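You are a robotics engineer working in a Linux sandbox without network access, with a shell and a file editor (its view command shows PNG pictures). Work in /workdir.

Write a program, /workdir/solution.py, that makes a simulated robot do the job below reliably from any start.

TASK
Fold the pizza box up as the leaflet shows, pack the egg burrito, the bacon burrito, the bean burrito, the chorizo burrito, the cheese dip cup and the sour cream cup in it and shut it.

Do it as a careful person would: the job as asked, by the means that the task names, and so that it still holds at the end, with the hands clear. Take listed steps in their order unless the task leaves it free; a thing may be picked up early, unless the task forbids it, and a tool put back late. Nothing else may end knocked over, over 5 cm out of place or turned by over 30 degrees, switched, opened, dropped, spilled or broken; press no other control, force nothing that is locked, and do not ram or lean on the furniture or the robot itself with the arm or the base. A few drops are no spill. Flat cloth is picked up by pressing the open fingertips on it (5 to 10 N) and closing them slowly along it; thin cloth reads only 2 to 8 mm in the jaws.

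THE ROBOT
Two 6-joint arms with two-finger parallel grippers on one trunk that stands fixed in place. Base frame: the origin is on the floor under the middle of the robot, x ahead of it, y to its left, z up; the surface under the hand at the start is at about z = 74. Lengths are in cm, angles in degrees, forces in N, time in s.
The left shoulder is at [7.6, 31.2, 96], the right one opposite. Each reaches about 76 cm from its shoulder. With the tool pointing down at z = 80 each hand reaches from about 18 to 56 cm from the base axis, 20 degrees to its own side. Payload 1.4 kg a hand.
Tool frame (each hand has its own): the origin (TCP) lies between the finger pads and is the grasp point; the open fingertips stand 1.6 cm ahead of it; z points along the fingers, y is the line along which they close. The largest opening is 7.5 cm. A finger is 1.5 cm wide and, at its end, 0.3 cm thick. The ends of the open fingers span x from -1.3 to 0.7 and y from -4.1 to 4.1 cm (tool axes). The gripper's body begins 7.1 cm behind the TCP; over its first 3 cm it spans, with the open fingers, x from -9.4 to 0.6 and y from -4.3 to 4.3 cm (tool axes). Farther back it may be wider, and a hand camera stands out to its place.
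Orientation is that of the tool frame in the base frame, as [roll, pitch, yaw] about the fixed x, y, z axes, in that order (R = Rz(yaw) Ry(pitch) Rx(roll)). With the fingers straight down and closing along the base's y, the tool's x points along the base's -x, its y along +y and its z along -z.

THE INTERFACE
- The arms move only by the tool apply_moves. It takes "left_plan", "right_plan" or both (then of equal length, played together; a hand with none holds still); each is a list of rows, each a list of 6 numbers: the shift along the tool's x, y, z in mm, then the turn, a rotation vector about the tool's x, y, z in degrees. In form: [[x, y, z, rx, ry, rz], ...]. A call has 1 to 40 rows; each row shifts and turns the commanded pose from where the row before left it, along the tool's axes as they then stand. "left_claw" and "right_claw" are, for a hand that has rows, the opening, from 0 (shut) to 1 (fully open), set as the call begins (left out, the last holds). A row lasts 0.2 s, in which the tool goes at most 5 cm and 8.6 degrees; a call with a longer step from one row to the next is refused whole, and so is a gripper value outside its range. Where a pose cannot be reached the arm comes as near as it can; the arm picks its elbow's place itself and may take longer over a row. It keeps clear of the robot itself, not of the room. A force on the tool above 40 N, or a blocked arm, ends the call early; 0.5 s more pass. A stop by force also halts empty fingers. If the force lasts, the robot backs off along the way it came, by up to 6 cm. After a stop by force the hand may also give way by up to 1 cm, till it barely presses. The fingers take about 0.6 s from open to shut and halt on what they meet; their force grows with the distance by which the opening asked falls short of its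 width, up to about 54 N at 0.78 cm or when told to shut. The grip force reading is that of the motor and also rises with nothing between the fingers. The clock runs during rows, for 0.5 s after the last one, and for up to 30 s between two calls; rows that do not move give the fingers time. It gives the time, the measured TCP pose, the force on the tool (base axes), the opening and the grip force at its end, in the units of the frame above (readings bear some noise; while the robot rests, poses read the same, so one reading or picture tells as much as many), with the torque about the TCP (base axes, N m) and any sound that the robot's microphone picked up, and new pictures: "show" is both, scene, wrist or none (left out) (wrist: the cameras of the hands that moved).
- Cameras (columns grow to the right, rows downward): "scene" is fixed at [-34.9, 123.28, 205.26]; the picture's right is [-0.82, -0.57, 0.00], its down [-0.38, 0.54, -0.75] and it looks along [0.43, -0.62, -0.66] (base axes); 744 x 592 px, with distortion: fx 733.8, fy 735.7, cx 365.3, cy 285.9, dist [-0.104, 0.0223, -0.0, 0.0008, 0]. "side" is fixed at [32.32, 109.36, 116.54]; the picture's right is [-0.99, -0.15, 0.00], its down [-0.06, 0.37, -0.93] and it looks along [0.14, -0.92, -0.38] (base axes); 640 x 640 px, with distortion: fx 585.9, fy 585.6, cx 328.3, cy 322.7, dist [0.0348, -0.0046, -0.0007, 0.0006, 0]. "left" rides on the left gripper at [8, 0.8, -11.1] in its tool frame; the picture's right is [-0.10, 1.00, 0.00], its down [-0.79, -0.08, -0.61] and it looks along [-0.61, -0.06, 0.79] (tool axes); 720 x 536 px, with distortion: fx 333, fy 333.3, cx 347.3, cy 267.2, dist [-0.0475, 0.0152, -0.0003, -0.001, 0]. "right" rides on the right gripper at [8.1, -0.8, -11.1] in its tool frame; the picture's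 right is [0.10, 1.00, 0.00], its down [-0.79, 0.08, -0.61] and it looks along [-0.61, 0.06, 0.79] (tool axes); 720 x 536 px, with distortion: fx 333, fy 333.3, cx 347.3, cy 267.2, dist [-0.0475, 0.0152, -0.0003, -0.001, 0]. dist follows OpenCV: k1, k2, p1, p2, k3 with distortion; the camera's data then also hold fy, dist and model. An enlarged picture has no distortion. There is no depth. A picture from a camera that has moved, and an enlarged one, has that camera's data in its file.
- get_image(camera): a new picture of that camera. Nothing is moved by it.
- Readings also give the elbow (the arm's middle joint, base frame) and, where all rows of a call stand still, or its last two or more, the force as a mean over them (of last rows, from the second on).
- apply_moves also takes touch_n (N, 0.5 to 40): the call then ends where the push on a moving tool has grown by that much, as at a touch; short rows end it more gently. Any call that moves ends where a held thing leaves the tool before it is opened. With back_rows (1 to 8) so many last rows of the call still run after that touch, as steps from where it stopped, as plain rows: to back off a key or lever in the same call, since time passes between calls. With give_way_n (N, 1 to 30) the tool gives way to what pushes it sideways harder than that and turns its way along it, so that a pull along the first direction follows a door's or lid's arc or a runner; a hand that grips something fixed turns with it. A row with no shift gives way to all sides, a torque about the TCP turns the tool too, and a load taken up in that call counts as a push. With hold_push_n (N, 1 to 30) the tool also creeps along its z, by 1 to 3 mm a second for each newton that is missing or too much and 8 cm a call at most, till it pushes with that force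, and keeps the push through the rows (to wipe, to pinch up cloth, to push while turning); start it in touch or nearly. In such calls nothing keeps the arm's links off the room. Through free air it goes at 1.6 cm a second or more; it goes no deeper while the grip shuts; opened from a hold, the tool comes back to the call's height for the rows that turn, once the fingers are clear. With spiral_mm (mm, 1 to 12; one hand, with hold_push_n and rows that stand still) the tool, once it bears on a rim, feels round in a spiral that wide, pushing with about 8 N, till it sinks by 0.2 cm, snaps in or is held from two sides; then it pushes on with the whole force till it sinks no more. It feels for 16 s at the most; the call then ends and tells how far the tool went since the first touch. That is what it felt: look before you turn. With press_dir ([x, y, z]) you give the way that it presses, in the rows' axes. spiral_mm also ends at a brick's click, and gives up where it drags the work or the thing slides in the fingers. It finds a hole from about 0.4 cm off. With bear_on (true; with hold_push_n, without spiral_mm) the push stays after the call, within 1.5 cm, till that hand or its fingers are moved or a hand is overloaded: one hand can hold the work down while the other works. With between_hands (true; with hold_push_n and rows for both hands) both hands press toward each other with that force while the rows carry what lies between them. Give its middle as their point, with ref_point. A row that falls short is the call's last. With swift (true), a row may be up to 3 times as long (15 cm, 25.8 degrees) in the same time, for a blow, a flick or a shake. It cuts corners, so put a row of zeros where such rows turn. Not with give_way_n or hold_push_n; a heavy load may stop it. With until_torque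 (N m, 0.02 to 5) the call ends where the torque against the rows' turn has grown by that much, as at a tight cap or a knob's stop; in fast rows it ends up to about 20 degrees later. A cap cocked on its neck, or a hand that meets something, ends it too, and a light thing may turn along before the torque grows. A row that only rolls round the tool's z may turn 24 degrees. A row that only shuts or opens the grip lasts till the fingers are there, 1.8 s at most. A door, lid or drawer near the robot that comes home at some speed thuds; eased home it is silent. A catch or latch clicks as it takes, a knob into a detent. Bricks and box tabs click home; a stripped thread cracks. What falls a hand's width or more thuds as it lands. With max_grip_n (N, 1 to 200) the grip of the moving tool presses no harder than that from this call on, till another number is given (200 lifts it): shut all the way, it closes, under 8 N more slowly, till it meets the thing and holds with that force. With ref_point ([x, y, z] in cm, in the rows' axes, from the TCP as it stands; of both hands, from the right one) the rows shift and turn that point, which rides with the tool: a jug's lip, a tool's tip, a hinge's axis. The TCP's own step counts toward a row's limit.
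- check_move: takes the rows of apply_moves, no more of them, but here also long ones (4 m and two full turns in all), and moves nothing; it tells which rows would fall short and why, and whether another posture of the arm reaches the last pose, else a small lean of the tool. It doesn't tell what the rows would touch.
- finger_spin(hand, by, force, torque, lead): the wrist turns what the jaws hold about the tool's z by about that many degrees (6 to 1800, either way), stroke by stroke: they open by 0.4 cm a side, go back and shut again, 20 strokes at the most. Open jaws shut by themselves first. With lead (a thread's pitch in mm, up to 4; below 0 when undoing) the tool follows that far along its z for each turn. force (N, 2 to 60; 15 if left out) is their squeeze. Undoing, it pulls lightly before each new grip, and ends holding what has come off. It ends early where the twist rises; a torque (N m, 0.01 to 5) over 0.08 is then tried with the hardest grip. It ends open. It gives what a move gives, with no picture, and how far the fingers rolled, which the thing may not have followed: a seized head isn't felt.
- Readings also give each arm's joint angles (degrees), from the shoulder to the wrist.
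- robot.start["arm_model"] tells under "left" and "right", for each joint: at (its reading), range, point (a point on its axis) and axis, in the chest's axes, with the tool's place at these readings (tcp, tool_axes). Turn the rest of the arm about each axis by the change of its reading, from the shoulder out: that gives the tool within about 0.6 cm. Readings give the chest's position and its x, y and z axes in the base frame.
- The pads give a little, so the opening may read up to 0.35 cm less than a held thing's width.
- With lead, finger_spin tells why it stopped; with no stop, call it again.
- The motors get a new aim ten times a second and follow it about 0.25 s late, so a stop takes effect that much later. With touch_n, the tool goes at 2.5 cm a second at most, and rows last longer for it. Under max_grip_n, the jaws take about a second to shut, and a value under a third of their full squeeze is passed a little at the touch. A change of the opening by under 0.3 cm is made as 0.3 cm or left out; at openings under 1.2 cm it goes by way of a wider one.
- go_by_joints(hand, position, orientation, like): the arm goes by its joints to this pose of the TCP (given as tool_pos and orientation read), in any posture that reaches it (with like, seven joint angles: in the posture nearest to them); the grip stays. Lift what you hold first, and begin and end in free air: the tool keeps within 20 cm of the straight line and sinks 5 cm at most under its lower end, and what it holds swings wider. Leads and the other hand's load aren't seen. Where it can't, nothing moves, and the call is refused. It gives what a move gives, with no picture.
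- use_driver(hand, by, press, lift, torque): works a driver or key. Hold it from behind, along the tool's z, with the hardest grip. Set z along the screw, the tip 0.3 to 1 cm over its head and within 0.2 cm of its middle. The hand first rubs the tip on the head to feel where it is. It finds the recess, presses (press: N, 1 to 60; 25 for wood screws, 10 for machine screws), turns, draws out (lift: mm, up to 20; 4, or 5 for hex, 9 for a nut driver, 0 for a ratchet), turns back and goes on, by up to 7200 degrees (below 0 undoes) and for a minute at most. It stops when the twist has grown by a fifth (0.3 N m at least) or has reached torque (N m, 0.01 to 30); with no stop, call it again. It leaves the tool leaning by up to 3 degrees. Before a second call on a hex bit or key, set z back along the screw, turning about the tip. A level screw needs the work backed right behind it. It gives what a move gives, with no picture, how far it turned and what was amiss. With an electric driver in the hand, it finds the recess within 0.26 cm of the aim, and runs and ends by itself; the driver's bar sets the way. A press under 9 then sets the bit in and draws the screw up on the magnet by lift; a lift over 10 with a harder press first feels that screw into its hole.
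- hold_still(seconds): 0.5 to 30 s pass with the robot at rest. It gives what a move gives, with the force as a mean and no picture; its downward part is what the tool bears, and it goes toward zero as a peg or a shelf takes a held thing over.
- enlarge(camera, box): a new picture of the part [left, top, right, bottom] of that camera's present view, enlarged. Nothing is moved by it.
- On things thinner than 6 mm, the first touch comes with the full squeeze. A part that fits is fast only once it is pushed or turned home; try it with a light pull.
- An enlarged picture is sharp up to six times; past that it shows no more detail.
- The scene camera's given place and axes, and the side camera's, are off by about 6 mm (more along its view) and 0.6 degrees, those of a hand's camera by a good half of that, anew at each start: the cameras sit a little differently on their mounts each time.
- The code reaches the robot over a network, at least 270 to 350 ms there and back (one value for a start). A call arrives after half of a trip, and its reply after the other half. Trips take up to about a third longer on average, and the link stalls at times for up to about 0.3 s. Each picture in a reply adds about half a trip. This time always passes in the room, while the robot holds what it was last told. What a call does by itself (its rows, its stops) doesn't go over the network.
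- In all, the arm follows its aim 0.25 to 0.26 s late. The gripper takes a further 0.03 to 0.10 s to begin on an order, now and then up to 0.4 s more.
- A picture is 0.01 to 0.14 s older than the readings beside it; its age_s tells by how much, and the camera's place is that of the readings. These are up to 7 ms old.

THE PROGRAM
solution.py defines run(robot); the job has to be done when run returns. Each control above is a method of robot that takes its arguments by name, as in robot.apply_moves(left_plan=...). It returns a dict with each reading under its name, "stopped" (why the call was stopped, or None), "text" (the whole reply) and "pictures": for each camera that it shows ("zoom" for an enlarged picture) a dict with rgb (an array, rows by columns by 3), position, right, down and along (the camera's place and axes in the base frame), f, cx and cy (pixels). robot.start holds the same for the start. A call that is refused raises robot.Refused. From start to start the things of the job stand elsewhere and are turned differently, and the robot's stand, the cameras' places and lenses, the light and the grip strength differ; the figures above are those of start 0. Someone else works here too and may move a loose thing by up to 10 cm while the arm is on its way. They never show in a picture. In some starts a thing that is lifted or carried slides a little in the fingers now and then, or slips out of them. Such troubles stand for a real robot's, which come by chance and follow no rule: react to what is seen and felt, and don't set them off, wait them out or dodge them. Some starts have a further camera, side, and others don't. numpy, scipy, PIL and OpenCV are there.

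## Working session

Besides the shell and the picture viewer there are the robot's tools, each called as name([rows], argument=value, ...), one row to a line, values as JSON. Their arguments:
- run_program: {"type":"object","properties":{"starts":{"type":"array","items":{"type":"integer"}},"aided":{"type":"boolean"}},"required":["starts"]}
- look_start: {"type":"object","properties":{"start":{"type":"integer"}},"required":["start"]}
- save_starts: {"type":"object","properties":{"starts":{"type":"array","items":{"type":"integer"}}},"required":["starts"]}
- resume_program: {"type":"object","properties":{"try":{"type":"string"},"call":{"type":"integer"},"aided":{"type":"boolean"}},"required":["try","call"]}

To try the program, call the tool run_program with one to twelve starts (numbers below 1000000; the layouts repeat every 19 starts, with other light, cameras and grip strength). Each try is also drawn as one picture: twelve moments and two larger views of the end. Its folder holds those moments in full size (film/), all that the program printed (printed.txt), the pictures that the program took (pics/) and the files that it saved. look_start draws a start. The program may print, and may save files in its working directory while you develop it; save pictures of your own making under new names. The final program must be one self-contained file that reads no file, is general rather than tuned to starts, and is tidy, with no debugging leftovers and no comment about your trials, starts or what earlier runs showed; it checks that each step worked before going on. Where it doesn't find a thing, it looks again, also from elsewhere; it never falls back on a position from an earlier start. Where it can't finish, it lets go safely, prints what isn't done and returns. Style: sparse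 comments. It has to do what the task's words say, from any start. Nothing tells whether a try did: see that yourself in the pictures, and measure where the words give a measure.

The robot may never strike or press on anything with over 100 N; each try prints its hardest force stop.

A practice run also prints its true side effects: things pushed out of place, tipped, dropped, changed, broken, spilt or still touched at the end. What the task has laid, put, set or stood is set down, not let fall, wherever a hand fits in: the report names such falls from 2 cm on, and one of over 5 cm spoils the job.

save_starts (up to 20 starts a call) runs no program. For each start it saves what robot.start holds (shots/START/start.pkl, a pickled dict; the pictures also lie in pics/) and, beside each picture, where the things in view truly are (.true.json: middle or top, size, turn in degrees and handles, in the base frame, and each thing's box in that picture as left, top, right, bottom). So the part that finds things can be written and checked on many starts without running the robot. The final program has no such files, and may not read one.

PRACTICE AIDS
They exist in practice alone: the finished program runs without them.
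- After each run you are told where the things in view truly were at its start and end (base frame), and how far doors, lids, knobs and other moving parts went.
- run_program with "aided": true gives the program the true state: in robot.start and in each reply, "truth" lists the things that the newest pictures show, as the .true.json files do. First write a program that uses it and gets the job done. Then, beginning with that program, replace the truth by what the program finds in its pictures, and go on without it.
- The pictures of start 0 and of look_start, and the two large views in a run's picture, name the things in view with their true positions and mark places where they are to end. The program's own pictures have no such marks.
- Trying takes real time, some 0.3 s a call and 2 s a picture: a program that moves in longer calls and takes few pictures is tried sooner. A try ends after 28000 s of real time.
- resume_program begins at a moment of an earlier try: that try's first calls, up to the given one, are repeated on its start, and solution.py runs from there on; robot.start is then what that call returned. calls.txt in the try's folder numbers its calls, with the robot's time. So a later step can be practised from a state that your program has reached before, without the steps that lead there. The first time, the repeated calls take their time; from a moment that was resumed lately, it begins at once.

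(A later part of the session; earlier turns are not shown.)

View /tmp/a.png

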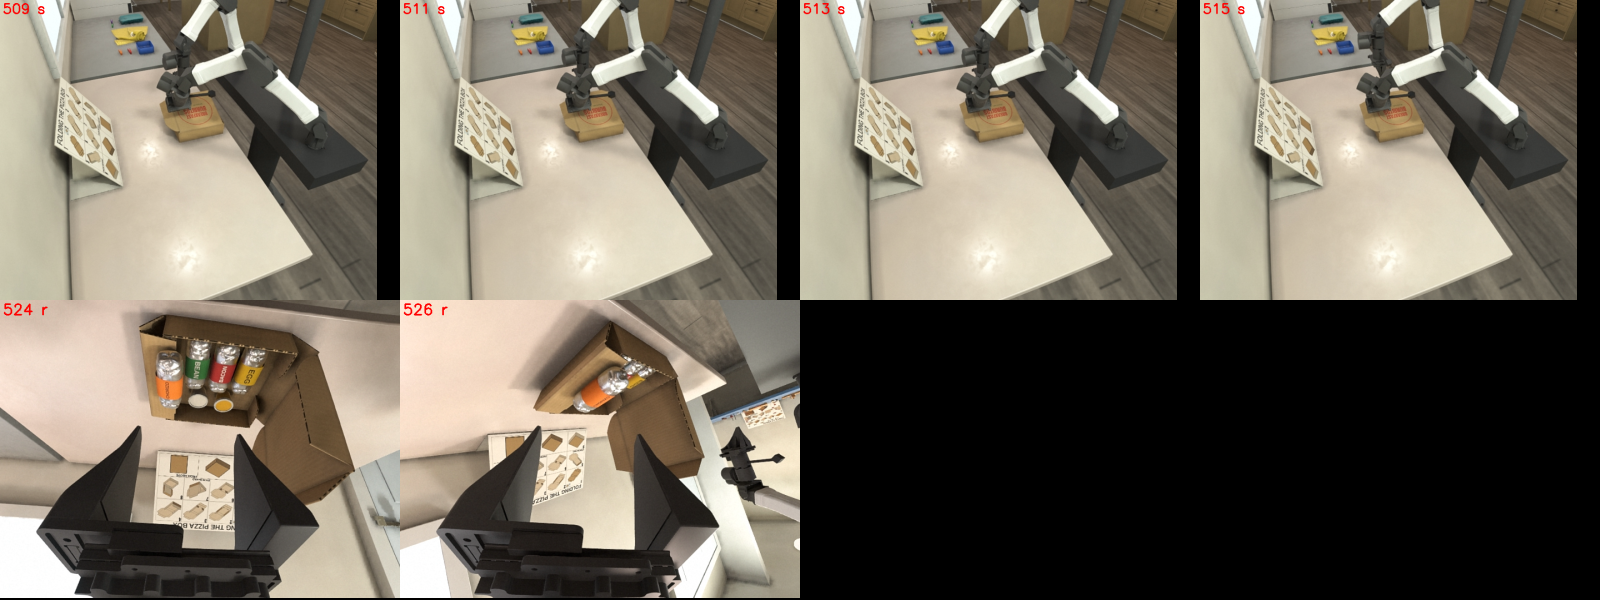

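```bash
cd /workdir; ls dev dev/src; diff solution.py dev/core.py; wc -l dev/src/*.py
```

```text
dev:
__pycache__
aid.py
chk.py
core.py
data.py
dry.py
ed.py
evf.py
evi.py
final_085.py
fitc.py
fitk.py
full_driver.py
kin.py
lab.py
lg
lg.sh
lib0.py
lint.py
log.txt
m
mk.py
mont.py
old
ops.py
pm
py
rect.py
replay.py
src
src_c11
src_c12
src_c13
src_c14
src_c15
st1014.pkl
text.txt
top.py
viz.py

dev/src:
1_geom.py
2_vision.py
3_arm.py
4_cell.py
5_eyes.py
6_hands.py
7_tray.py
8_lid.py
9_pack.py
z_job.py
1680c1680
<         """Crease a wing or the flap while the other hand holds the front wall."""
---
>         """Crease a wing or the flap while the other hand holds the front wall. A lid that has sunk leaves no room for a finger."""
1681a1682,1683
>         if self.slope < (12 if self.misses else 6):
>             self.raise_lid()
   150 dev/src/1_geom.py
   320 dev/src/2_vision.py
   165 dev/src/3_arm.py
   230 dev/src/4_cell.py
   218 dev/src/5_eyes.py
   248 dev/src/6_hands.py
   238 dev/src/7_tray.py
   201 dev/src/8_lid.py
   162 dev/src/9_pack.py
   110 dev/src/z_job.py
  2042 total
```

```bash
cd /workdir; cat dev/src/1_geom.py dev/src/2_vision.py
```

```text
"""Fold the pizza box as the leaflet shows, pack four burritos and two cups, and shut it."""
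import math
import re
from collections import namedtuple
from contextlib import suppress

import cv2
import numpy as np
from scipy.optimize import least_squares
from scipy.spatial.transform import Rotation

TABLE = 74.0
U, V, UP = np.eye(3)
DOWN = np.diag([-1., 1., -1.])
TIP = np.array([-.3, 0., 1.6])
BURRITOS = ('egg burrito', 'bacon burrito', 'bean burrito', 'chorizo burrito')
CUPS = ('cheese dip cup', 'sour cream cup')
SIZES = {**{name: np.array([11.2, 4.2, 3.6]) for name in BURRITOS}, **{name: np.array([4.4, 4.4, 3.5]) for name in CUPS}}


class Failed(Exception):
    """A step did not work."""


# ---------------------------------------------------------------- geometry

def turn(axis, degrees):
    v = np.asarray(axis, float) * np.radians(degrees)[..., None]
    return Rotation.from_rotvec(v.reshape(-1, 3)).as_matrix().reshape(*v.shape[:-1], 3, 3)


def rotvec(R):
    return np.degrees(Rotation.from_matrix(R.reshape(-1, 3, 3)).as_rotvec()).reshape(*R.shape[:-2], 3)


def pose(p=(0, 0, 0), R=np.eye(3)):
    p = np.asarray(p, float)
    T = np.zeros((*np.broadcast_shapes(p.shape[:-1], R.shape[:-2]), 4, 4))
    T[..., :3, :3], T[..., :3, 3], T[..., 3, 3] = R, p, 1
    return T


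def pos(T):
    return T[..., :3, 3]


def rot(T):
    return T[..., :3, :3]


def spin(R, v):
    return (R @ np.asarray(v, float)[..., None])[..., 0]


def at(T, p):
    return (p @ rot(T).T if T.ndim == 2 else spin(rot(T), p)) + pos(T)


def inverse(T):
    R = np.swapaxes(rot(T), -1, -2)
    return pose(-spin(R, pos(T)), R)


def norm(v):
    return np.linalg.norm(v, axis=-1)


def unit(v):
    return v / np.maximum(norm(v), 1e-9)[..., None]


def touch(point, R, spot=TIP):
    """The tool pose that puts a spot of the tool on the point."""
    return pose(np.asarray(point, float) - spin(R, spot), R)


def blend(A, B, share):
    share = np.asarray(share, float)[..., None]
    change = rotvec(np.swapaxes(rot(A), -1, -2) @ rot(B))
    return pose(pos(A) + (pos(B) - pos(A)) * share, rot(A) @ turn(change * share, 1.))


def flat(x, y, yaw, z=TABLE):
    return pose(np.stack(np.broadcast_arrays(x, y, z), -1), turn(UP, yaw))


def yaw_of(T):
    return math.degrees(math.atan2(T[1, 0], T[0, 0]))


def sin(degrees):
    return np.sin(np.radians(degrees))


def cos(degrees):
    return np.cos(np.radians(degrees))


def grid(*values):
    return [g.ravel().astype(float) for g in np.meshgrid(*values, indexing='ij')]


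# ---------------------------------------------------------------- the blank

def mirrored(half):
    return half + [(-x, y) for x, y in half[::-1]]


def flipped(outline):
    return [(-x, y) for x, y in outline[::-1]]


EAR = [(.35, 0), (5.45, 0), (5.45, 4.1), (4.4, 6.), (.35, 6.)]
WING = [(.45, 0), (19.8, 0), (18., 4.65), (5.8, 4.65), (4.1, 4), (2.55, 3), (1.4, 2), (.7, 1)]
# panel: parent, hinge point and heading on the parent, outline (along the hinge, outward)
PANELS = {
    'base': (None, (0, 0), 0, mirrored([(10.15, -10.66), (10.15, 10.66)])),
    'far side': ('base', (10.15, 0), -90, mirrored([(10.3, 0), (10.3, 5.55)])),
    'near side': ('base', (-10.15, 0), 90, mirrored([(10.3, 0), (10.3, 5.55)])),
    'far front ear': ('far side', (10.3, 0), -90, flipped(EAR)),
    'far back ear': ('far side', (-10.3, 0), 90, EAR),
    'near front ear': ('near side', (-10.3, 0), 90, EAR),
    'near back ear': ('near side', (10.3, 0), -90, flipped(EAR)),
    'front': ('base', (0, -10.66), 180, mirrored([(10.25, 0), (10.25, 5.48)])),
    'top': ('front', (0, 5.48), 0, mirrored([(10., 0), (10., .7)])),
    'inner': ('top', (0, .7), 0, mirrored([(9.9, 0), (9.7, 5.3)])),
    'back': ('base', (0, 10.66), 0, mirrored([(10.25, 0), (10.25, 5.5)])),
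    'lid': ('back', (0, 5.5), 0, mirrored([(9.7, 0), (9.7, 20.3)])),
    'far wing': ('lid', (9.7, 0), -90, flipped(WING)),
    'near wing': ('lid', (-9.7, 0), 90, WING),
    'flap': ('lid', (0, 20.3), 0, mirrored([(9.1, 0), (7.9, 4.75)])),
}
NAMES = list(PANELS)
SIDES, WINGS = ('near side', 'far side'), ('near wing', 'far wing')
FRONT_EARS, BACK_EARS = ('near front ear', 'far front ear'), ('near back ear', 'far back ear')
EARS = FRONT_EARS + BACK_EARS
FRONT, LID = ('front', 'top', 'inner'), ('back', 'lid', 'flap', *WINGS)
CARD = .15
LEAST = np.where(np.isin(NAMES, EARS), -45, 0)
MOUNTS = np.array([flat(*hinge, heading, 0 if parent else CARD) for parent, hinge, heading, _ in PANELS.values()])
OUTLINES = [np.array(panel[3], float) for panel in PANELS.values()]


def panel_frames(angles):
    """The panels' frames in the box frame (u away from the robot, v toward the lid)."""
    frames = MOUNTS @ pose(R=turn(U, angles))
    for i, (parent, *_) in enumerate(PANELS.values()):
        if parent:
            frames[..., i, :, :] = frames[..., NAMES.index(parent), :, :] @ frames[..., i, :, :]
    return frames
# ---------------------------------------------------------------- pictures

class View:
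    """A picture from a hand's camera."""

    def __init__(self, picture, arm):
        axes = np.column_stack([picture['right'], picture['down'], picture['along']])
        self.arm, self.reading, self.opening = arm, arm.reading, arm.opening
        self.given = inverse(arm.reading) @ pose(picture['position'], Rotation.from_matrix(axes).as_matrix())
        self.locate()
        self.focus = np.array([picture['f'], picture.get('fy') or picture['f']])
        self.middle = np.array([picture['cx'], picture['cy']])
        self.dist = np.zeros(5) if picture.get('dist') is None else np.asarray(picture['dist'], float)
        smooth = cv2.GaussianBlur(np.asarray(picture['rgb'], np.float32), (0, 0), .9) + 4
        self.light = np.log(smooth.mean(2))
        self.light -= np.percentile(self.light[::8, ::8], 85)
        self.warmth = np.log(smooth[..., 0] / smooth[..., 2])
        green = np.log(smooth[..., 1] ** 2 / (smooth[..., 0] * smooth[..., 2]))
        rough = cv2.GaussianBlur(np.minimum(np.hypot(*np.gradient(self.light)), .08), (0, 0), 2.5)
        self.looks = np.stack([self.warmth, green, self.light, rough], -1).astype(np.float16)

    def locate(self):
        self.tool, self.mount = self.arm.true(self.reading), pose(self.arm.shift) @ self.given

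    def hide(self, middles, radii):
        height, width = self.light.shape
        rays = unit(self.rays(np.stack(np.meshgrid(np.arange(2., width, 4), np.arange(2., height, 4)), -1)))
        middles = at(inverse(self.camera()), middles)
        ahead = middles[:, 2] > radii
        hidden = (rays @ middles[ahead].T > np.sqrt(norm(middles[ahead]) ** 2 - radii[ahead] ** 2)).any(-1)
        self.looks[cv2.resize(hidden.astype(np.uint8), (width, height), interpolation=cv2.INTER_NEAREST) > 0] = np.nan

    def sample(self, points):
        """Warmth, greenness, light and roughness at the points; NaN where they are not in view."""
        local = at(inverse(self.camera()), points)
        pixels = self.pixels(local)
        seen = self.inside(pixels, 1) & (local[..., 2] > 3)
        x, y = np.moveaxis(np.where(seen[..., None], pixels + .5, 0).astype(int), -1, 0)
        return np.moveaxis(np.where(seen[..., None], self.looks[y, x] - self.arm.white, np.nan), -1, 0)

    def card(self, points):
        """1 where card is seen, -1 where the table is, and 0 where neither."""
        warmth, green, light, _ = self.sample(points)
        return np.where((light > -.85) & (warmth < .8) & (abs(green) < .5), np.clip((warmth - .17) / .1, -1, 1), 0)

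    def camera(self, error=np.zeros(6)):
        return self.tool @ small_pose(error) @ self.mount

    def pixels(self, p):
        """Where points in the camera's frame appear."""
        xy = np.clip(p[..., :2] / np.maximum(p[..., 2:], 1e-3), -1.6, 1.6)
        x, y, r2 = xy[..., 0], xy[..., 1], (xy ** 2).sum(-1)
        k1, k2, p1, p2, k3 = self.dist[:5]
        skew = np.stack([2 * p1 * x * y + p2 * (r2 + 2 * x * x), p1 * (r2 + 2 * y * y) + 2 * p2 * x * y], -1)
        return (xy * (1 + r2 * (k1 + r2 * (k2 + r2 * k3)))[..., None] + skew) * self.focus + self.middle

    def rays(self, pixels):
        ray = np.concatenate([(pixels - self.middle) / self.focus, np.ones_like(pixels[..., :1], float)], -1)
        for _ in range(6):
            ray[..., :2] += (pixels - self.pixels(ray)) / self.focus
        return ray

    def inside(self, pixels, rim=3):
        return ((pixels > rim) & (pixels < np.array(self.light.shape[::-1]) - 1 - rim)).all(-1)

    @staticmethod
    def read(image, pixels):
        pixels = pixels.astype(np.float32)
        return cv2.remap(image, pixels[..., 0], pixels[..., 1], cv2.INTER_LINEAR, borderMode=cv2.BORDER_REPLICATE)


def small_pose(error):
    return pose(error[..., 3:], turn(error[..., :3], 1.))


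def edge_samples(step=.45):
    panel, point, along = [], [], []
    for i, outline in enumerate(OUTLINES):
        for a, b in zip(outline, np.roll(outline, -1, 0)):
            count = max(1, round(norm(b - a) / step))
            for share in (np.arange(count) + .5) / count:
                panel.append(i)
                point.append([*(a + (b - a) * share), 0])
                along.append([*unit(b - a), 0])
    return np.array(panel), np.array(point), np.array(along)


EDGE_PANEL, EDGE_POINT, EDGE_ALONG = edge_samples()
# A state is: the camera's error (6), the box's x, y, z, its tilts and yaw, and the panels' angles.
ERROR, PLACE, ANGLES = slice(0, 6), slice(6, 12), slice(12, None)


def box_pose(place):
    return pose(place[..., :3], turn(UP, place[..., 5]) @ turn(U, place[..., 3]) @ turn(V, place[..., 4]))


def place_of(spot):
    return np.array([spot[0], spot[1], TABLE, 0, 0, spot[2]], float)


def frames_in_camera(view, state):
    box = inverse(view.camera(state[..., ERROR])) @ box_pose(state[..., PLACE])
    return box[..., None, :, :] @ panel_frames(state[..., ANGLES])


def card_depth(frames, rays, eyes=np.zeros((1, 3))):
    """How far along each ray from its eye it meets card, in lengths of the ray."""
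    depth = np.full(len(rays), np.inf)
    for back, outline in zip(inverse(frames), OUTLINES):
        eye, way = at(back, eyes), rays @ rot(back).T
        far = -eye[:, 2] / np.where(abs(way[:, 2]) < 1e-9, 1e-9, way[:, 2])
        offset = (eye + way * far[:, None])[:, None, :2] - outline
        side = unit(np.roll(outline, -1, 0) - outline)
        within = (side[:, 0] * offset[..., 1] - side[:, 1] * offset[..., 0] > -.05).all(1)
        depth = np.where(within & (far > 0), np.minimum(depth, far), depth)
    return depth


def outline_in_view(view, frames):
    """The edge samples that stand against the background: panel, point on it, pixel and outward direction."""
    own = frames[EDGE_PANEL]
    point = at(own, EDGE_POINT)
    across = unit(np.cross(spin(rot(own), EDGE_ALONG), point))
    across *= np.sign((across * spin(rot(own), np.cross(EDGE_ALONG, UP))).sum(1))[:, None]
    local = EDGE_POINT + UP * CARD * np.sign((across * own[:, :3, 2]).sum(1))[:, None]
    point = at(own, local)
    pixel = view.pixels(point)
    tangent = unit(view.pixels(point + .1 * spin(rot(own), EDGE_ALONG)) - pixel)
    normal = tangent[:, ::-1] * [1, -1]
    normal *= np.sign((normal * (view.pixels(point + .1 * across) - pixel)).sum(1))[:, None]
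    free = np.isinf(card_depth(frames, point + .12 * across)) & np.isinf(card_depth(frames, point + .6 * across))
    keep = free & (point[:, 2] > 3) & view.inside(pixel)
    return EDGE_PANEL[keep], local[keep], pixel[keep], normal[keep]


def card_edges(view, pixel, normal, reach):
    """How much each place along the normals looks like the step from card to table, and whether it can be seen."""
    steps = np.arange(-reach - 2, reach + 3.)
    line = pixel[:, None] + normal[:, None] * steps[:, None]
    warmth, light = view.read(view.warmth, line), view.read(view.light, line)
    seen = view.inside(line[:, 4:]) & (light[:, 4:] > -.85)
    return np.clip((warmth[:, :-4] - warmth[:, 4:] - .1) / .25, 0, 2) * seen, seen


Fit = namedtuple('Fit', 'state doubt agree disagree')


def fit_box(view, start, spread, widths=(24, 16, 11, 7, 5, 3.5, 2.5, 2, 1.6)):
    """The state near the start that lays the box's outline on the picture."""
    state, free = start.copy(), np.flatnonzero(spread)
    agree = disagree = 0
    normal_matrix = np.diag(spread[free] ** -2.)
    for width in widths:
        panel, local, pixel, normal = outline_in_view(view, frames_in_camera(view, state))
        if len(panel) < 10:
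            break
        reach = int(width * 2.5) + 2
        steps = np.arange(-reach, reach + 1.)
        edge, seen = card_edges(view, pixel, normal, reach)
        peak = (edge ** .5 * np.exp(-.5 * (steps / width) ** 2)).argmax(1)
        near = edge ** 2 * (abs(steps - steps[peak, None]) <= 4)
        offset = near @ steps / (near.sum(1) + 1e-9)
        strength = np.minimum(np.sqrt(near.max(1)), 1)
        trials = np.tile(state, (len(free) + 1, 1))
        trials[np.arange(len(free)) + 1, free] += .02
        moved = view.pixels(at(frames_in_camera(view, trials)[:, panel], local))
        slope = ((moved[1:] - moved[0]) * normal).sum(-1).T / .02
        change = np.zeros(len(free))
        for _ in range(5):
            miss = offset - slope @ change
            weight = strength / (1 + (miss / width) ** 2) ** 2 / (width * 1.5) ** 2
            normal_matrix = slope.T @ (slope * weight[:, None]) + np.diag(spread[free] ** -2.)
            change = np.linalg.solve(normal_matrix, slope.T @ (weight * offset) + (start - state)[free] / spread[free] ** 2)
        state[free] += change
        good = (strength > .3) & (abs(miss) < 2)
        agree, disagree = good.sum(), (~good & seen[:, reach]).sum()
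    doubt = np.zeros((len(state), len(state)))
    doubt[np.ix_(free, free)] = np.linalg.inv(normal_matrix)
    return Fit(state, doubt, agree, disagree)


def mount_shift(view):
    """How far a hand's camera sits from its given place, from the two fingertips seen against the table."""
    tips = np.array([(.5, side * (view.opening / 2 + .18), 1.6) for side in (-1, 1)])
    seen = []
    for x, y in view.pixels(at(inverse(view.given), tips)).astype(int):
        patch = np.exp(view.light[y - 30:y + 40, x - 30:x + 30])
        ground, finger = np.median(patch[:12]), np.percentile(patch[-20:], 15)
        if finger > .6 * ground or patch[:12].min() < .75 * ground:
            return None
        rows, columns = np.nonzero(patch < (ground + finger) / 2)
        seen.append((x - 30 + columns[rows < rows.min() + 4].mean(), y - 30 + rows.min() - .5))
    rays = unit(view.rays(np.array(seen)) @ rot(view.given).T)
    sideways = np.eye(3) - rays[:, :, None] * rays[:, None]
    shift = np.linalg.solve(sideways.sum(0) + .005 * np.eye(3), spin(sideways, tips - pos(view.given)).sum(0))
    return shift if norm(shift) < 1.6 else None


def summit(score, spots, steps):
    """The best of the spots (x, y, yaw), refined, and its score."""
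    around = np.column_stack(grid(*[np.arange(-2, 3) if step else [0] for step in steps]))
    for scale in (.5, .2, .08, 0):
        scores = np.concatenate([score(flat(*part.T)[:, None]) for part in np.array_split(spots, len(spots) // 3000 + 1)])
        best = spots[scores > scores.max() - .01 * abs(scores.max()) - 1e-9].mean(0) if scale < .5 else spots[scores.argmax()]
        spots = best + around * steps * scale
    return best, scores.max()


CELL = .3
PATCH = np.column_stack(grid(range(-160, 160), range(-160, 160), [0])).reshape(320, 320, 3) * CELL
CORNERS = np.array([np.pad(np.pad(outline, ((0, 8 - len(outline)), (0, 0)), 'edge'), ((0, 0), (0, 1))) for outline in OUTLINES])


def cover_box(views, start, spread, random):
    """The box's place and angles, near the start, at which it hides most card and least table from the views."""
    middle, free = np.array([*start[:2], TABLE]) + V * 6, np.flatnonzero(spread)
    eyes = [pos(view.camera()) for view in views]
    cards = [(view.card(PATCH + middle) * np.minimum(35 / norm(PATCH + middle - eye), 1) ** 2 * CELL ** 2).astype(np.float32)
             for view, eye in zip(views, eyes)]

    def costs(states):
        total = 2 * np.log1p(((states - start)[:, free] / spread[free]) ** 2).sum(1)
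        corners = at((box_pose(states[:, :6])[:, None] @ panel_frames(states[:, 6:]))[:, :, None], CORNERS)
        for card, eye in zip(cards, eyes):
            ground = eye + (corners - eye) * (eye[2] - TABLE) / np.maximum(eye[2] - corners[..., 2:], 2)
            for i, outlines in enumerate((((ground - middle)[..., [1, 0]] / CELL + 160) * 16).astype(np.int32, order='C')):
                mask = np.zeros(card.shape, np.uint8)
                for outline in outlines:
                    cv2.fillConvexPoly(mask, outline, 1, shift=4)
                total[i] -= cv2.mean(card, mask)[0] * cv2.countNonZero(mask)
        return total

    pool = np.tile(start, (40, 1))
    pool[1:] += spread * random.normal(size=pool[1:].shape) * random.uniform(.5, 4, (39, 1))
    pool[:, 6:] = np.clip(pool[:, 6:], LEAST, 130)
    cost = costs(pool)
    for _ in range(70):
        best, one, other = pool[np.argsort(cost)[random.integers(6, size=40)]], *pool[random.integers(40, size=(2, 40))]
        trials = np.where(random.random(pool.shape) < .7, pool + (best - pool + one - other) * random.uniform(.3, .9, (40, 1)), pool)
        jumps = spread * random.standard_cauchy(pool.shape) * (random.random(pool.shape) < .5 / len(free))
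        trials = np.where(random.random(pool.shape) < .02, start, trials + np.clip(jumps, -10 * spread, 10 * spread))
        trials[:, 6:] = np.clip(trials[:, 6:], LEAST, 130)
        trial_cost = costs(trials)
        pool[trial_cost < cost], cost = trials[trial_cost < cost], np.minimum(cost, trial_cost)
    return pool[cost.argmin()]


LEAFLET = pose(R=turn(V, -60))
SKETCHES = np.array([(h, a, 0) for h in (22.6, 14.2) for a in (15.2, 5, -5.3, -15.6)] + [(5.2, a, 0) for a in (15.2, 2.5, -13.1)])


def find_leaflet(views):
    """The leaflet's foot from its eleven sketches, and how many of them the best view shows."""
    points = at(LEAFLET, (SKETCHES + np.array([0, 4.7, -4.7])[:, None, None] * V).reshape(-1, 3))

    def counts(T):
        warmth = np.array([view.sample(at(T, points))[0] for view in views]).reshape(len(views), -1, 3, len(SKETCHES))
        return np.nansum(np.clip((warmth[:, :, 0] - warmth[:, :, 1:].max(2)) / .2, -.5, 1), -1)

    spots = np.column_stack(grid(np.arange(44, 88, 1.5), np.arange(-30, 31, 1.5), range(-30, 31, 5)))
    spot = summit(lambda T: counts(T).sum(0), spots, (1.5, 1.5, 5))[0]
    return spot, counts(flat(*spot)[None, None]).max()


# Warmth and greenness of each thing's colour.
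TINTS = dict(zip(BURRITOS + CUPS, np.array([(1.15, .95), (.93, -.92), (-.16, 1.1), (1.2, .16), (1.1, .8), (-.05, .03)])))
LABEL = np.column_stack(grid((-1.9, -.7, .7, 1.9), (-1.1, 0, 1.1), [1.6]))
FOIL = np.column_stack(grid((2.8, 3.7, 4.6), (-1.2, 0, 1.2), [1.3]))
BESIDE = np.column_stack(grid((-4.5, -3, -1.5, 0, 1.5, 3, 4.5), (-2.7, 2.7), [0]))
RING = spin(turn(UP, np.arange(0, 360, 22.5)), U)


def tinted(name, warmth, green):
    along = (warmth * TINTS[name][0] + green * TINTS[name][1]) / norm(TINTS[name]) ** 2
    across = abs(warmth * TINTS[name][1] - green * TINTS[name][0]) / norm(TINTS[name]) ** 2
    return np.clip((along - .4) * 5, 0, 1) * np.clip((.4 * along - across) * 10, 0, 1)


def likeness(view, name, T):
    """How much the view looks like the thing at each pose (1 at most)."""
    if name in BURRITOS:
        eye = at(inverse(T), pos(view.camera())) - UP * 1.8
        T = T @ pose(UP * 1.8, turn(U, -np.degrees(np.arctan2(eye[..., 1], eye[..., 2]))))
        label, beside, *ends = (view.sample(at(T, points)) for points in (LABEL, BESIDE, FOIL, FOIL * [-1, 1, 1]))
        parts = [tinted(name, *label[:2]), 1 - np.maximum(np.clip(beside[3] / .05, 0, 1), tinted(name, *beside[:2])) * .5]
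        parts += [np.clip(foil[3] / .025, 0, 1) * (abs(foil[0]) < .3) * (abs(foil[1]) < .3) for foil in ends]
    else:
        middle, top, groove, rim, beside, far = (view.sample(at(T, RING * radius + UP * 3.5)) for radius in (.6, 1.4, 1.87, 2.1, 2.55, 5))
        if name == CUPS[0]:
            inner, step = tinted(name, *top[:2]) * tinted(name, *middle[:2]), np.clip((top[0] - rim[0]) / .8, 0, 1)
        else:
            even = np.clip(1.5 - abs(top[2] - np.roll(middle[2], 8, -1)) / .08, 0, 1)
            inner = (abs(top[0]) < .2) * np.clip(2.6 + top[2] * 4, 0, 1) * even
            step = (.8 + .15 * np.clip((rim[2] - beside[2] - rim[0] + beside[0]) / .15, -1, 1)
                    + .15 * np.clip((top[2] + rim[2] - 2 * groove[2]) / .1, -1, 1))
        edge = np.clip((np.minimum(rim[3], np.roll(rim[3], 8, -1)) - .003) / .009, 0, 1)
        parts = [inner, step, edge, edge, 1 - np.clip(far[3] / .04, 0, 1) * .7]
    counts = [np.maximum(np.isfinite(part).sum(-1), .8 * part.shape[-1]) for part in parts]
    return np.prod([np.maximum(np.nansum(part, -1) / count, 0) for part, count in zip(parts, counts)], 0)


def on_leaflet(leaflet, eye, points):
    """Whether what shows at the points from the eye would be the leaflet."""
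    eye, points = at(inverse(leaflet[0]), eye), at(inverse(leaflet[0]), points)
    hits = eye + (points - eye) * eye[2] / np.maximum(eye[2] - points[:, 2:], 1e-6)
    return (points[:, 2] < 3) & (abs(hits[:, :2]) < leaflet[1][:2] + .5).all(1)


def find_item(view, name, middle, reach, leaflet):
    """The spot (x, y, yaw) within reach of the middle where the view shows the thing best, and how well."""
    x, y = grid(*[np.arange(m - r, m + r, .6) for m, r in zip(middle, np.broadcast_to(reach, 2))])
    tops = np.column_stack([x, y, x * 0 + TABLE + 3.4])
    warmth, green, light, _ = view.sample(tops)
    coloured = (abs(warmth) < .2) & (light > -.5) if name == CUPS[1] else tinted(name, warmth, green) > .3
    eye = pos(view.camera())
    likely = np.flatnonzero(coloured & (unit(eye - tops)[:, 2] > .45) & ~on_leaflet(leaflet, eye, tops))
    if not len(likely):
        return np.array([*middle[:2], 0.]), 0.
    spots = np.array([(x[i], y[i], yaw) for i in likely for yaw in (range(0, 180, 15) if name in BURRITOS else [0])])
    return summit(lambda T: likeness(view, name, T), spots, (.6, .6, 15 * (name in BURRITOS)))
```

```bash
cd /workdir; cat dev/src/3_arm.py dev/src/4_cell.py
```

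```text
# ---------------------------------------------------------------- the arms

LOWEST = np.array([-148, -88, 2, -88, 2, -118.])
HIGHEST = np.array([173, 118, 175, 88, 178, 118.])
STIFFNESS = np.array([80, 80, 80, 10, 10, 10.])  # N m per radian
FRICTION = np.array([.25, .8, .55, .55, .5, .4])  # degrees by which a moving joint trails
FLANGE = np.array([[0, 0, 1.], [0, 1, 0], [-1, 0, 0]])
# Balls (x, y, z, radius) that cover a finger, the rest of the hand, and the links behind it.
FINGER = np.array([(-.3, .2, 1., .6), (-.4, .5, -.8, .9), (-.8, 1., -3, 1.3), (-3, .6, -3.8, 1.1),
                   (-1, 1.5, -6, 1.6), (-4.4, 1.5, -6.3, 1.6), (-7.8, 1.5, -6.8, 1.5)])
HAND = np.array([(x, y, -9, 2.) for x in (-7.8, -4.4, -1) for y in (-2.8, 2.8)]
                + [(-4.4, 0, -12, 3.8), (-4.4, 0, -16.6, 3.8), (4, 0, -11.5, 1.3), (9.2, .8, -12, 2.7)])
LINKS = {3: np.array([(0, 0, 0, 4.4), (7.2, 0, 4.8, 4.4)]),
         2: np.array([(0, 0, 0, 5.2), (3, 0, 6, 4.6)] + [(x, 0, 6, 4.8) for x in (8, 12, 16, 20)]),
         1: np.array([(0, 0, z, 5.) for z in (11, 16, 21)])}
TIP_BALLS, FINGER_BALLS, HAND_BALLS = 4, 2 * len(FINGER), 2 * len(FINGER) + len(HAND)


class Arm:
    """Kinematics and give of one arm, and what was last asked of it."""

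    def __init__(self, name):
        self.name, self.side = name, 1 if name == 'left' else -1
        self.base = np.array([6., 30. * self.side, 96.])
        self.aim = self.sent = self.reading = None
        self.opening, self.grip, self.twist = 7.5, 0., np.zeros(3)
        self.trail = np.zeros(6)
        self.offsets = np.zeros(6)  # true joint angles less their readings
        self.bias = np.zeros(3)  # what the last picture showed of the error that is left
        self.shift = np.zeros(3)  # the camera's place less its given place
        self.white = np.array([.1, 0, 0, 0])  # how the camera sees the table
        self.load, self.mount, self.astray = None, None, False

    @property
    def pose(self):
        return pose(self.bias) @ self.true(self.reading)

    @property
    def goal(self):
        return pose(self.bias) @ self.true(self.aim)

    def true(self, reading, offsets=None):
        return self.links(self.joints(reading)[0] + (self.offsets if offsets is None else offsets))[-1]

    def as_read(self, T):
        return self.links(self.joints(pose(-self.bias) @ T)[0] - self.offsets)[-1]

    def bearing(self, p):
        return np.degrees(np.arctan2(p[..., 1] - self.base[1], p[..., 0] - self.base[0]))

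    def joints(self, T):
        """The joint angles for tool poses, and the degrees left to the nearest limit."""
        wrist = at(T, (-4.4, 0, -16.63))
        swing = self.bearing(wrist)
        R = turn(UP, -swing) @ rot(T)
        yaw = np.degrees(np.arcsin(np.clip(R[..., 1, 2], -1, 1)))
        pitch = np.degrees(np.arctan2(-R[..., 2, 2], R[..., 0, 2]))
        left = np.swapaxes(turn(V, pitch) @ turn(UP, yaw) @ FLANGE, -1, -2) @ R
        roll = np.degrees(np.arctan2(left[..., 1, 0], left[..., 0, 0]))
        out = norm((wrist - self.base)[..., :2]) - 2 - 7.4 * cos(pitch)
        high = wrist[..., 2] - self.base[2] + 7.4 * sin(pitch)
        upper, fore, span = 26.4, math.hypot(24.5, 6), np.hypot(out, high)
        lift = np.degrees(np.arctan2(high, out)
                          + np.arccos(np.clip((upper ** 2 + span ** 2 - fore ** 2) / (2 * upper * span), -1, 1)))
        drop = np.degrees(np.arctan2(high - upper * sin(lift), out - upper * cos(lift)) - math.atan2(6, 24.5))
        q = np.stack([-self.side * swing, 90 - lift, lift - drop, pitch + drop,
                      90 + self.side * yaw, -self.side * roll], -1)
        read = q - self.offsets
        return q, np.minimum(4 * (upper + fore - span) - 4, np.minimum(read - LOWEST, HIGHEST - read).min(-1))

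    def links(self, q):
        """The frames of the six joints and of the tool."""
        steps = [pose(self.base, turn(UP, -self.side * q[..., 0])), pose((2, 0, 0), turn(V, q[..., 1])),
                 pose((0, 0, 26.4), turn(V, q[..., 2] - 90)), pose((24.5, 0, 6), turn(V, q[..., 3])),
                 pose((7.4, 0, 0), turn(UP, self.side * (q[..., 4] - 90)) @ FLANGE),
                 pose(R=turn(UP, -self.side * q[..., 5])), pose((4.4, 0, 16.63))]
        frames = steps[:1]
        for step in steps[1:]:
            frames.append(frames[-1] @ step)
        return frames

    def levers(self, q, point):
        """The joints' torques for each newton along x, y and z at the point."""
        axes = (-self.side * UP, V, V, V, -self.side * U, -self.side * UP)
        return np.stack([np.cross(spin(rot(frame), axis), (point - pos(frame)) / 100)
                         for frame, axis in zip(self.links(q), axes)], -2)

    def pushing(self, T, force, spot=TIP):
        """The pose to ask for, so that the soft arm stays at T while a spot of the tool pushes with the force."""
        q, give = self.give(T, force, spot)
        return self.links(q + give * borne(give)[..., None])[-1]

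    def within(self, T):
        """The pose on the way to T that does not strain the wrist from where it is."""
        q, goal = self.joints(np.array([self.pose, T]))[0]
        return self.links(q + (goal - q) * borne((goal - q) * 1.1))[-1]

    def give(self, T, force, spot=TIP):
        q = self.joints(T)[0]
        return q, np.degrees(spin(self.levers(q, at(T, spot)), force) / STIFFNESS)

    def force(self):
        """The push at the fingertips, from how far the joints fall short."""
        q, weight = self.joints(self.reading)[0], 1 / np.array([.4, .7, 1., .1, .1, .1])
        torque = np.radians(self.joints(self.aim)[0] - q) * STIFFNESS
        return np.linalg.lstsq(self.levers(q, at(self.reading, TIP)) * weight[:, None], torque * weight, rcond=None)[0]

    def balls(self, q, opening):
        frames = self.links(q)
        fingers = np.stack([(FINGER + [0, opening / 2, 0, 0]) * [1, side, 1, 1] for side in (-1, 1)], 1).reshape(-1, 4)
        parts = [(frames[-1], fingers), (frames[-1], HAND * [1, self.side, 1, 1])]
        parts += [(frames[i], balls) for i, balls in LINKS.items()]
        if self.load is not None:
            parts.append((frames[-1], self.load))
        middles = [balls[:, :3] @ np.swapaxes(rot(T), -1, -2) + pos(T)[..., None, :] for T, balls in parts]
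        return np.concatenate(middles, -2), np.concatenate([balls[:, 3] for _, balls in parts])


def borne(give):
    """The share of a force that the wrist bears without stalling."""
    return 10 / np.maximum(abs(give[..., 3:]).max(-1), 10)


def block_gap(middles, radii, block):
    frame, half = block
    return (norm(np.maximum(abs((middles - pos(frame)) @ rot(frame)) - half, 0)) - radii).min(-1)


def ball_gap(middles, radii, others, other_radii):
    squares = (middles ** 2).sum(-1)[..., None] + (others ** 2).sum(-1) - 2 * middles @ others.T
    return (np.sqrt(np.maximum(squares, 0)) - radii[:, None] - other_radii).min((-1, -2))


def upright(heading, lean=0., toward=0.):
    """The tool pointing down with its camera toward the heading, then leant to point toward another one."""
    return turn(spin(turn(UP, toward), -V), lean) @ turn(UP, np.asarray(heading, float) + 180) @ DOWN


def stances(leans=(0, 12, 24, 36), step=30):
    heading, lean, toward = grid(range(0, 360, step), leans, range(0, 360, 30))
    keep = (lean > 0) | (toward == 0)
    return upright(heading[keep], lean[keep], toward[keep]), lean[keep]


CROSSBAR = pose((4, 0, 83.75)), np.array([12.6, 45, 2.75])
MAST = pose((-4, 0, 120)), np.array([5.5, 5, 35])


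def calibrate(arms, sightings, place):
    """Set the joints' offsets from views of the box and their fits. Gives the box's place."""
    slop = np.diag(np.square([.4, .4, .4, .2, .2, .2]))
    weights = [np.linalg.cholesky(np.linalg.inv(fit.doubt[ERROR, ERROR] + slop)).T for _, fit in sightings]

    def misses(x):
        parts = [x[:12] / np.tile([.6, 2.5, 2.5, 4, 3, 3], 2), (x[12:] - place[[0, 1, 5]]) / 4]
        for (view, fit), weight in zip(sightings, weights):
            tool = view.arm.true(view.reading, x[:12].reshape(2, 6)[arms.index(view.arm)])
            error = inverse(view.tool) @ box_pose(fit.state[PLACE]) @ inverse(flat(*x[12:])) @ tool
            parts.append(weight @ (np.concatenate([rotvec(rot(error)), pos(error)]) - fit.state[ERROR]))
        return np.concatenate(parts)

    x = least_squares(misses, np.concatenate([np.zeros(12), place[[0, 1, 5]]]), loss='soft_l1', max_nfev=15).x
    for arm, offsets in zip(arms, x[:12].reshape(2, 6)):
        arm.offsets = offsets
    return place_of(x[12:])
# ---------------------------------------------------------------- moving about

class Cell:
    """The robot, what is known of the things before it, and safe moves among them."""

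    def __init__(self, robot):
        self.robot = robot
        self.left, self.right = self.arms = Arm('left'), Arm('right')
        self.place, self.angles = None, np.zeros(len(NAMES))
        self.items, self.leaflet, self.bare, self.firm, self.packed = {}, None, None, (), []
        self.edge, self.clicks, self.misses = (0., 0.), 0, 0
        self.random = np.random.default_rng(0)
        self.note(robot.start)
        for arm in self.arms:
            self.take_over(arm)

    @property
    def box(self):
        return box_pose(self.place)

    @property
    def spot(self):
        return self.place[[0, 1, 5]]

    def other(self, arm):
        return self.right if arm is self.left else self.left

    def angle(self, panel):
        return self.angles[NAMES.index(panel)]

    def expect(self, panel, angle):
        self.angles[NAMES.index(panel)] = angle

    def frame(self, panel):
        return self.box @ panel_frames(self.angles)[NAMES.index(panel)]

    def inland(self, points):
        """How far points lie beyond the table's near edge."""
        return points[..., 0] - np.polyval(self.edge, points[..., 1])

    def note(self, reply):
        self.clicks += reply['text'].count('click')
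        for arm in self.arms:
            turned = Rotation.from_euler('xyz', reply[arm.name + '_orientation'], degrees=True)
            arm.reading = pose(reply[arm.name + '_tool_pos'], turned.as_matrix())
            arm.opening, arm.grip = reply[arm.name + '_gripper_width'], reply[arm.name + '_gripper_force']
            arm.twist = rot(arm.reading).T @ reply[arm.name + '_wrist_torque']

    def take_over(self, arm):
        """Make the commanded pose a known one."""
        arm.aim = arm.sent = arm.reading
        arm.trail, arm.astray = np.zeros(6), False
        orientation = Rotation.from_matrix(rot(arm.aim)).as_euler('xyz', degrees=True)
        try:
            self.note(self.robot.go_by_joints(hand=arm.name, position=pos(arm.aim).tolist(), orientation=orientation.tolist(),
                                              like=np.insert(arm.joints(arm.aim)[0], 2, 0).tolist()))
        except self.robot.Refused:
            pass

    def move(self, arm, way, rows=None, opening=None, squeeze=None, speed=3., swing=6.5):
        """Lead the tool through the poses. Tells whether it came through without a stop."""
        way = arm.as_read(np.reshape(way, (-1, 4, 4)))
        aims, last = [], arm.aim
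        for goal, least in zip(way, np.broadcast_to(rows or 1, len(way))):
            count = max(least, math.ceil(norm(pos(goal) - pos(last)) / speed),
                        math.ceil(norm(rotvec(rot(last).T @ rot(goal))) / swing))
            aims += list(blend(last, goal, np.arange(1, count + 1) / count))
            last = goal
        options = {} if squeeze is None else {'max_grip_n': squeeze}
        if opening is not None:
            options[arm.name + '_claw'] = float(np.clip(opening / 7.5, 0, 1))
        while aims:
            reply = self.play(arm, aims[:40], options)
            if not reply['stopped']:
                aims = aims[40:]
            elif 'held thing left' in reply['stopped'] and arm.load is None:
                aims = aims[int(re.search(r'row (\d+)', reply['stopped']).group(1)):] or aims[-1:]
            else:
                return False
        return True

    def play(self, arm, aims, options):
        plan, passed = [], []
        for aim in aims:
            passed.append((arm.aim, arm.sent))
            before, q = arm.joints(np.array([arm.aim, aim]))[0]
            arm.trail = np.clip(arm.trail + np.clip((q - before) / .3, -1, 1), -1, 1)
            goal = arm.links(np.clip(q + arm.trail * FRICTION, LOWEST + .5, HIGHEST - .5))[-1]
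            step = inverse(arm.sent) @ goal
            shift, swing = pos(step), rotvec(rot(step))
            share = min(1, 4.9 / max(norm(shift), 1e-6), 8.5 / max(norm(swing), 1e-6))
            plan.append([round(float(x), 4) for x in (*(shift * share * 10), *(swing * share))])
            arm.aim, arm.sent = aim, arm.sent @ pose(shift * share, turn(swing * share, 1.))
        holding = norm(pos(self.other(arm).aim) - pos(self.other(arm).reading)) > 2
        reply = self.robot.apply_moves(**{arm.name + '_plan': plan}, **options)
        self.note(reply)
        if 'now the measured one' in reply['text']:
            for each in self.arms:
                each.aim = each.sent = each.reading
                each.trail, each.astray = np.zeros(6), True
            if holding:
                raise Failed('a stop made both hands give way')
        elif short := re.search(r'out of reach.*?row (\d+)', reply['text']):
            (arm.aim, arm.sent), arm.astray = passed[int(short.group(1)) - 1], True
            if norm(pos(aims[-1]) - pos(arm.aim)) > .3:
                raise Failed(f'the {arm.name} hand could not reach its aim')
        return reply

    def set_grip(self, arm, opening, squeeze=200, rows=4):
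        return self.move(arm, arm.goal, rows, opening, squeeze)

    def settle(self, arm, goal, within=.2):
        """Bring the free tool onto the pose."""
        self.move(arm, goal)
        for _ in range(3):
            miss = pos(goal) - pos(arm.pose)
            if norm(miss) < within or norm(pos(arm.goal) - pos(goal)) > 1:
                break
            self.move(arm, pose(miss * .6) @ arm.goal, 2)

    # ---- clearance

    def panel_blocks(self, skip=(), angles=None):
        if self.place is None:
            return []
        frames = self.box @ panel_frames(self.angles if angles is None else angles)
        return [(frame @ pose((*(outline.max(0) + outline.min(0)) / 2, 0)), np.array([*np.ptp(outline, axis=0) / 2, CARD]))
                for name, frame, outline in zip(NAMES, frames, OUTLINES) if name not in skip]

    def item_blocks(self, skip=()):
        return [(flat(*spot, TABLE + SIZES[name][2] / 2), SIZES[name] / 2)
                for name, spot in self.items.items() if name not in skip]

    def own_room(self, arm, way, opening, others):
        """The room left to the joints' limits, the crossbar and the other arm."""
        q, slack = arm.joints(way)
        middles, radii = arm.balls(q, opening)
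        room = np.minimum((slack - 2) / 3, block_gap(middles, radii, CROSSBAR))
        for block in (CROSSBAR, MAST):
            room = np.minimum(room, block_gap(*arm.balls(q - arm.offsets, opening), block) - .8)
        room = np.minimum(room, (norm((middles - arm.base)[..., :HAND_BALLS, :2]) - radii[:HAND_BALLS]).min(-1) - 11)
        room = np.minimum(room, room * 4)
        if others is None:
            others = [self.other(arm).pose, self.other(arm).goal]
        for T in others:
            other = self.other(arm)
            room = np.minimum(room, ball_gap(middles, radii, *other.balls(other.joints(T)[0], 5.)) - 2.2)
        return room, middles, radii

    def room(self, arm, way, opening=0., skip=(), free=FINGER_BALLS, others=None, blocks=()):
        """The least clearance at each pose, in cm. The first so many balls of the fingers may touch card."""
        room, middles, radii = self.own_room(arm, way, opening, others)
        room = np.minimum(room, (middles[..., TIP_BALLS:, 2] - radii[TIP_BALLS:]).min(-1) - TABLE + 1)
        for block in [*self.item_blocks(skip), *blocks]:
            room = np.minimum(room, block_gap(middles, radii, block) - .4)
        if self.leaflet is not None:
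            room = np.minimum(room, block_gap(middles, radii * 1.3, self.leaflet) - .4)
        for block in self.panel_blocks(skip):
            room = np.minimum(room, block_gap(middles[..., free:, :], radii[free:], block) + .3 * (free > 0))
        return room

    def choose(self, arm, ways, cost, force=None, spot=TIP, others=None, **options):
        """The best of the ways (by stance, then by step) and its score, which is below -20 if it is barred."""
        room = self.room(arm, ways, others=others, **options).min(1)
        if force is not None:
            loaded = self.own_room(arm, arm.pushing(ways, force, spot), options.get('opening', 0.), others)[0]
            room = np.minimum(room, loaded.min(1) + .5)
            cost = cost + 15 * (1 - borne(arm.give(ways, force, spot)[1]).min(1))
        score = np.minimum(room, 2.5) - cost + np.where(room < 0, room * 10 - 30, 0)
        # A step that has failed is tried in a somewhat different stance.
        best = (score + np.random.default_rng(self.misses).random(len(score)) * min(self.misses, 3) * .3).argmax()
        return int(best), score[best]

    def pick_way(self, arm, ways, cost, force=None, **options):
        best, score = self.choose(arm, ways, cost, force, **options)
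        return self.viable(arm, (score, best))

    @staticmethod
    def viable(arm, plan):
        score, way = plan
        if score < -42:
            raise Failed(f'the {arm.name} hand has no room')
        return way

    def travel(self, arm, goal, opening=None):
        """Go through free air to the pose, round whatever is in the way."""
        if norm(pos(arm.aim) - pos(arm.reading)) > 2.5:
            self.move(arm, arm.pose, 4)
        if arm.astray:
            self.take_over(arm)
        if opening is not None and opening < arm.opening - 1 and self.room(arm, goal, arm.opening, free=0) < 1:
            self.set_grip(arm, opening)
        start, end = arm.joints(np.array([arm.goal, goal]))[0]
        wide = max(arm.opening, opening or 0)
        shares = np.linspace(0, 1, 9)[:, None]
        for scatter in (0, 8, 16, 28, 40):
            count = 120 if scatter else 1
            noise = self.random.normal(size=(count, 2, 6)) * [1, .7, .7, 1, .8, .8] * scatter
            noise += self.random.normal(size=(count, 1, 6)) * scatter * .7 + np.array([0, -.5, -.3, 0, 0, 0]) * scatter
            vias = start + (end - start) * np.array([[.25], [.75]]) + noise
            knots = np.concatenate([np.tile(start, (count, 1, 1)), vias, np.tile(end, (count, 1, 1))], 1)
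            q = (knots[:, :-1, None] + (knots[:, 1:] - knots[:, :-1])[:, :, None] * shares).reshape(count, -1, 6)
            way = arm.links(np.clip(q, LOWEST + arm.offsets, HIGHEST + arm.offsets))[-1]
            room = np.minimum(self.room(arm, way, wide, free=0), pos(way)[..., 2] - TABLE - 2)
            # Close to either end, the way need not be roomier than that end is.
            need = np.minimum(room[:, :1] - .3 + .35 * norm(pos(way) - pos(way[:, :1])),
                              room[:, -1:] - .3 + .35 * norm(pos(way) - pos(way[:, -1:])))
            short = np.maximum(np.minimum(need, 1.8) - room, 0).max(1)
            best = (short * 100 + norm(np.diff(pos(way), axis=1)).sum(1) + .1 * norm(np.diff(q, axis=1)).sum(1)).argmin()
            if short[best] < .02 * scatter + .01:
                break
        else:
            raise Failed(f'no free way for the {arm.name} hand')
        knots, way = np.clip(knots[best], LOWEST + arm.offsets + 1, HIGHEST + arm.offsets - 1), []
        for a, b in zip(knots, knots[1:]):
            ends = arm.links(np.array([a, b]))[-1]
            count = math.ceil(max(abs(b - a).max() / 5, norm(pos(ends[1]) - pos(ends[0])) / 2.6, .1))
            way += list(arm.links(a + (b - a) * np.arange(1, count + 1)[:, None] / count)[-1])
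        if not self.move(arm, way, opening=opening,
                         squeeze=None if opening is None else 200, speed=4., swing=7.5):
            raise Failed(f'the {arm.name} hand was stopped on its way')

    def park(self, arm):
        """Out to the arm's own side, clear of the work."""
        if pos(arm.pose)[1] * arm.side > 38 and pos(arm.pose)[2] > 94:
            return
        x, y, z = grid((26, 30), (40, 46, 52), (96, 102))
        spots = np.column_stack([x, y * arm.side, z])
        ways = pose(spots, upright(arm.bearing(spots) + 180))[:, None]
        self.travel(arm, ways[self.choose(arm, ways, abs(y - 46) * .02, opening=7.5, free=0)[0], 0])
```

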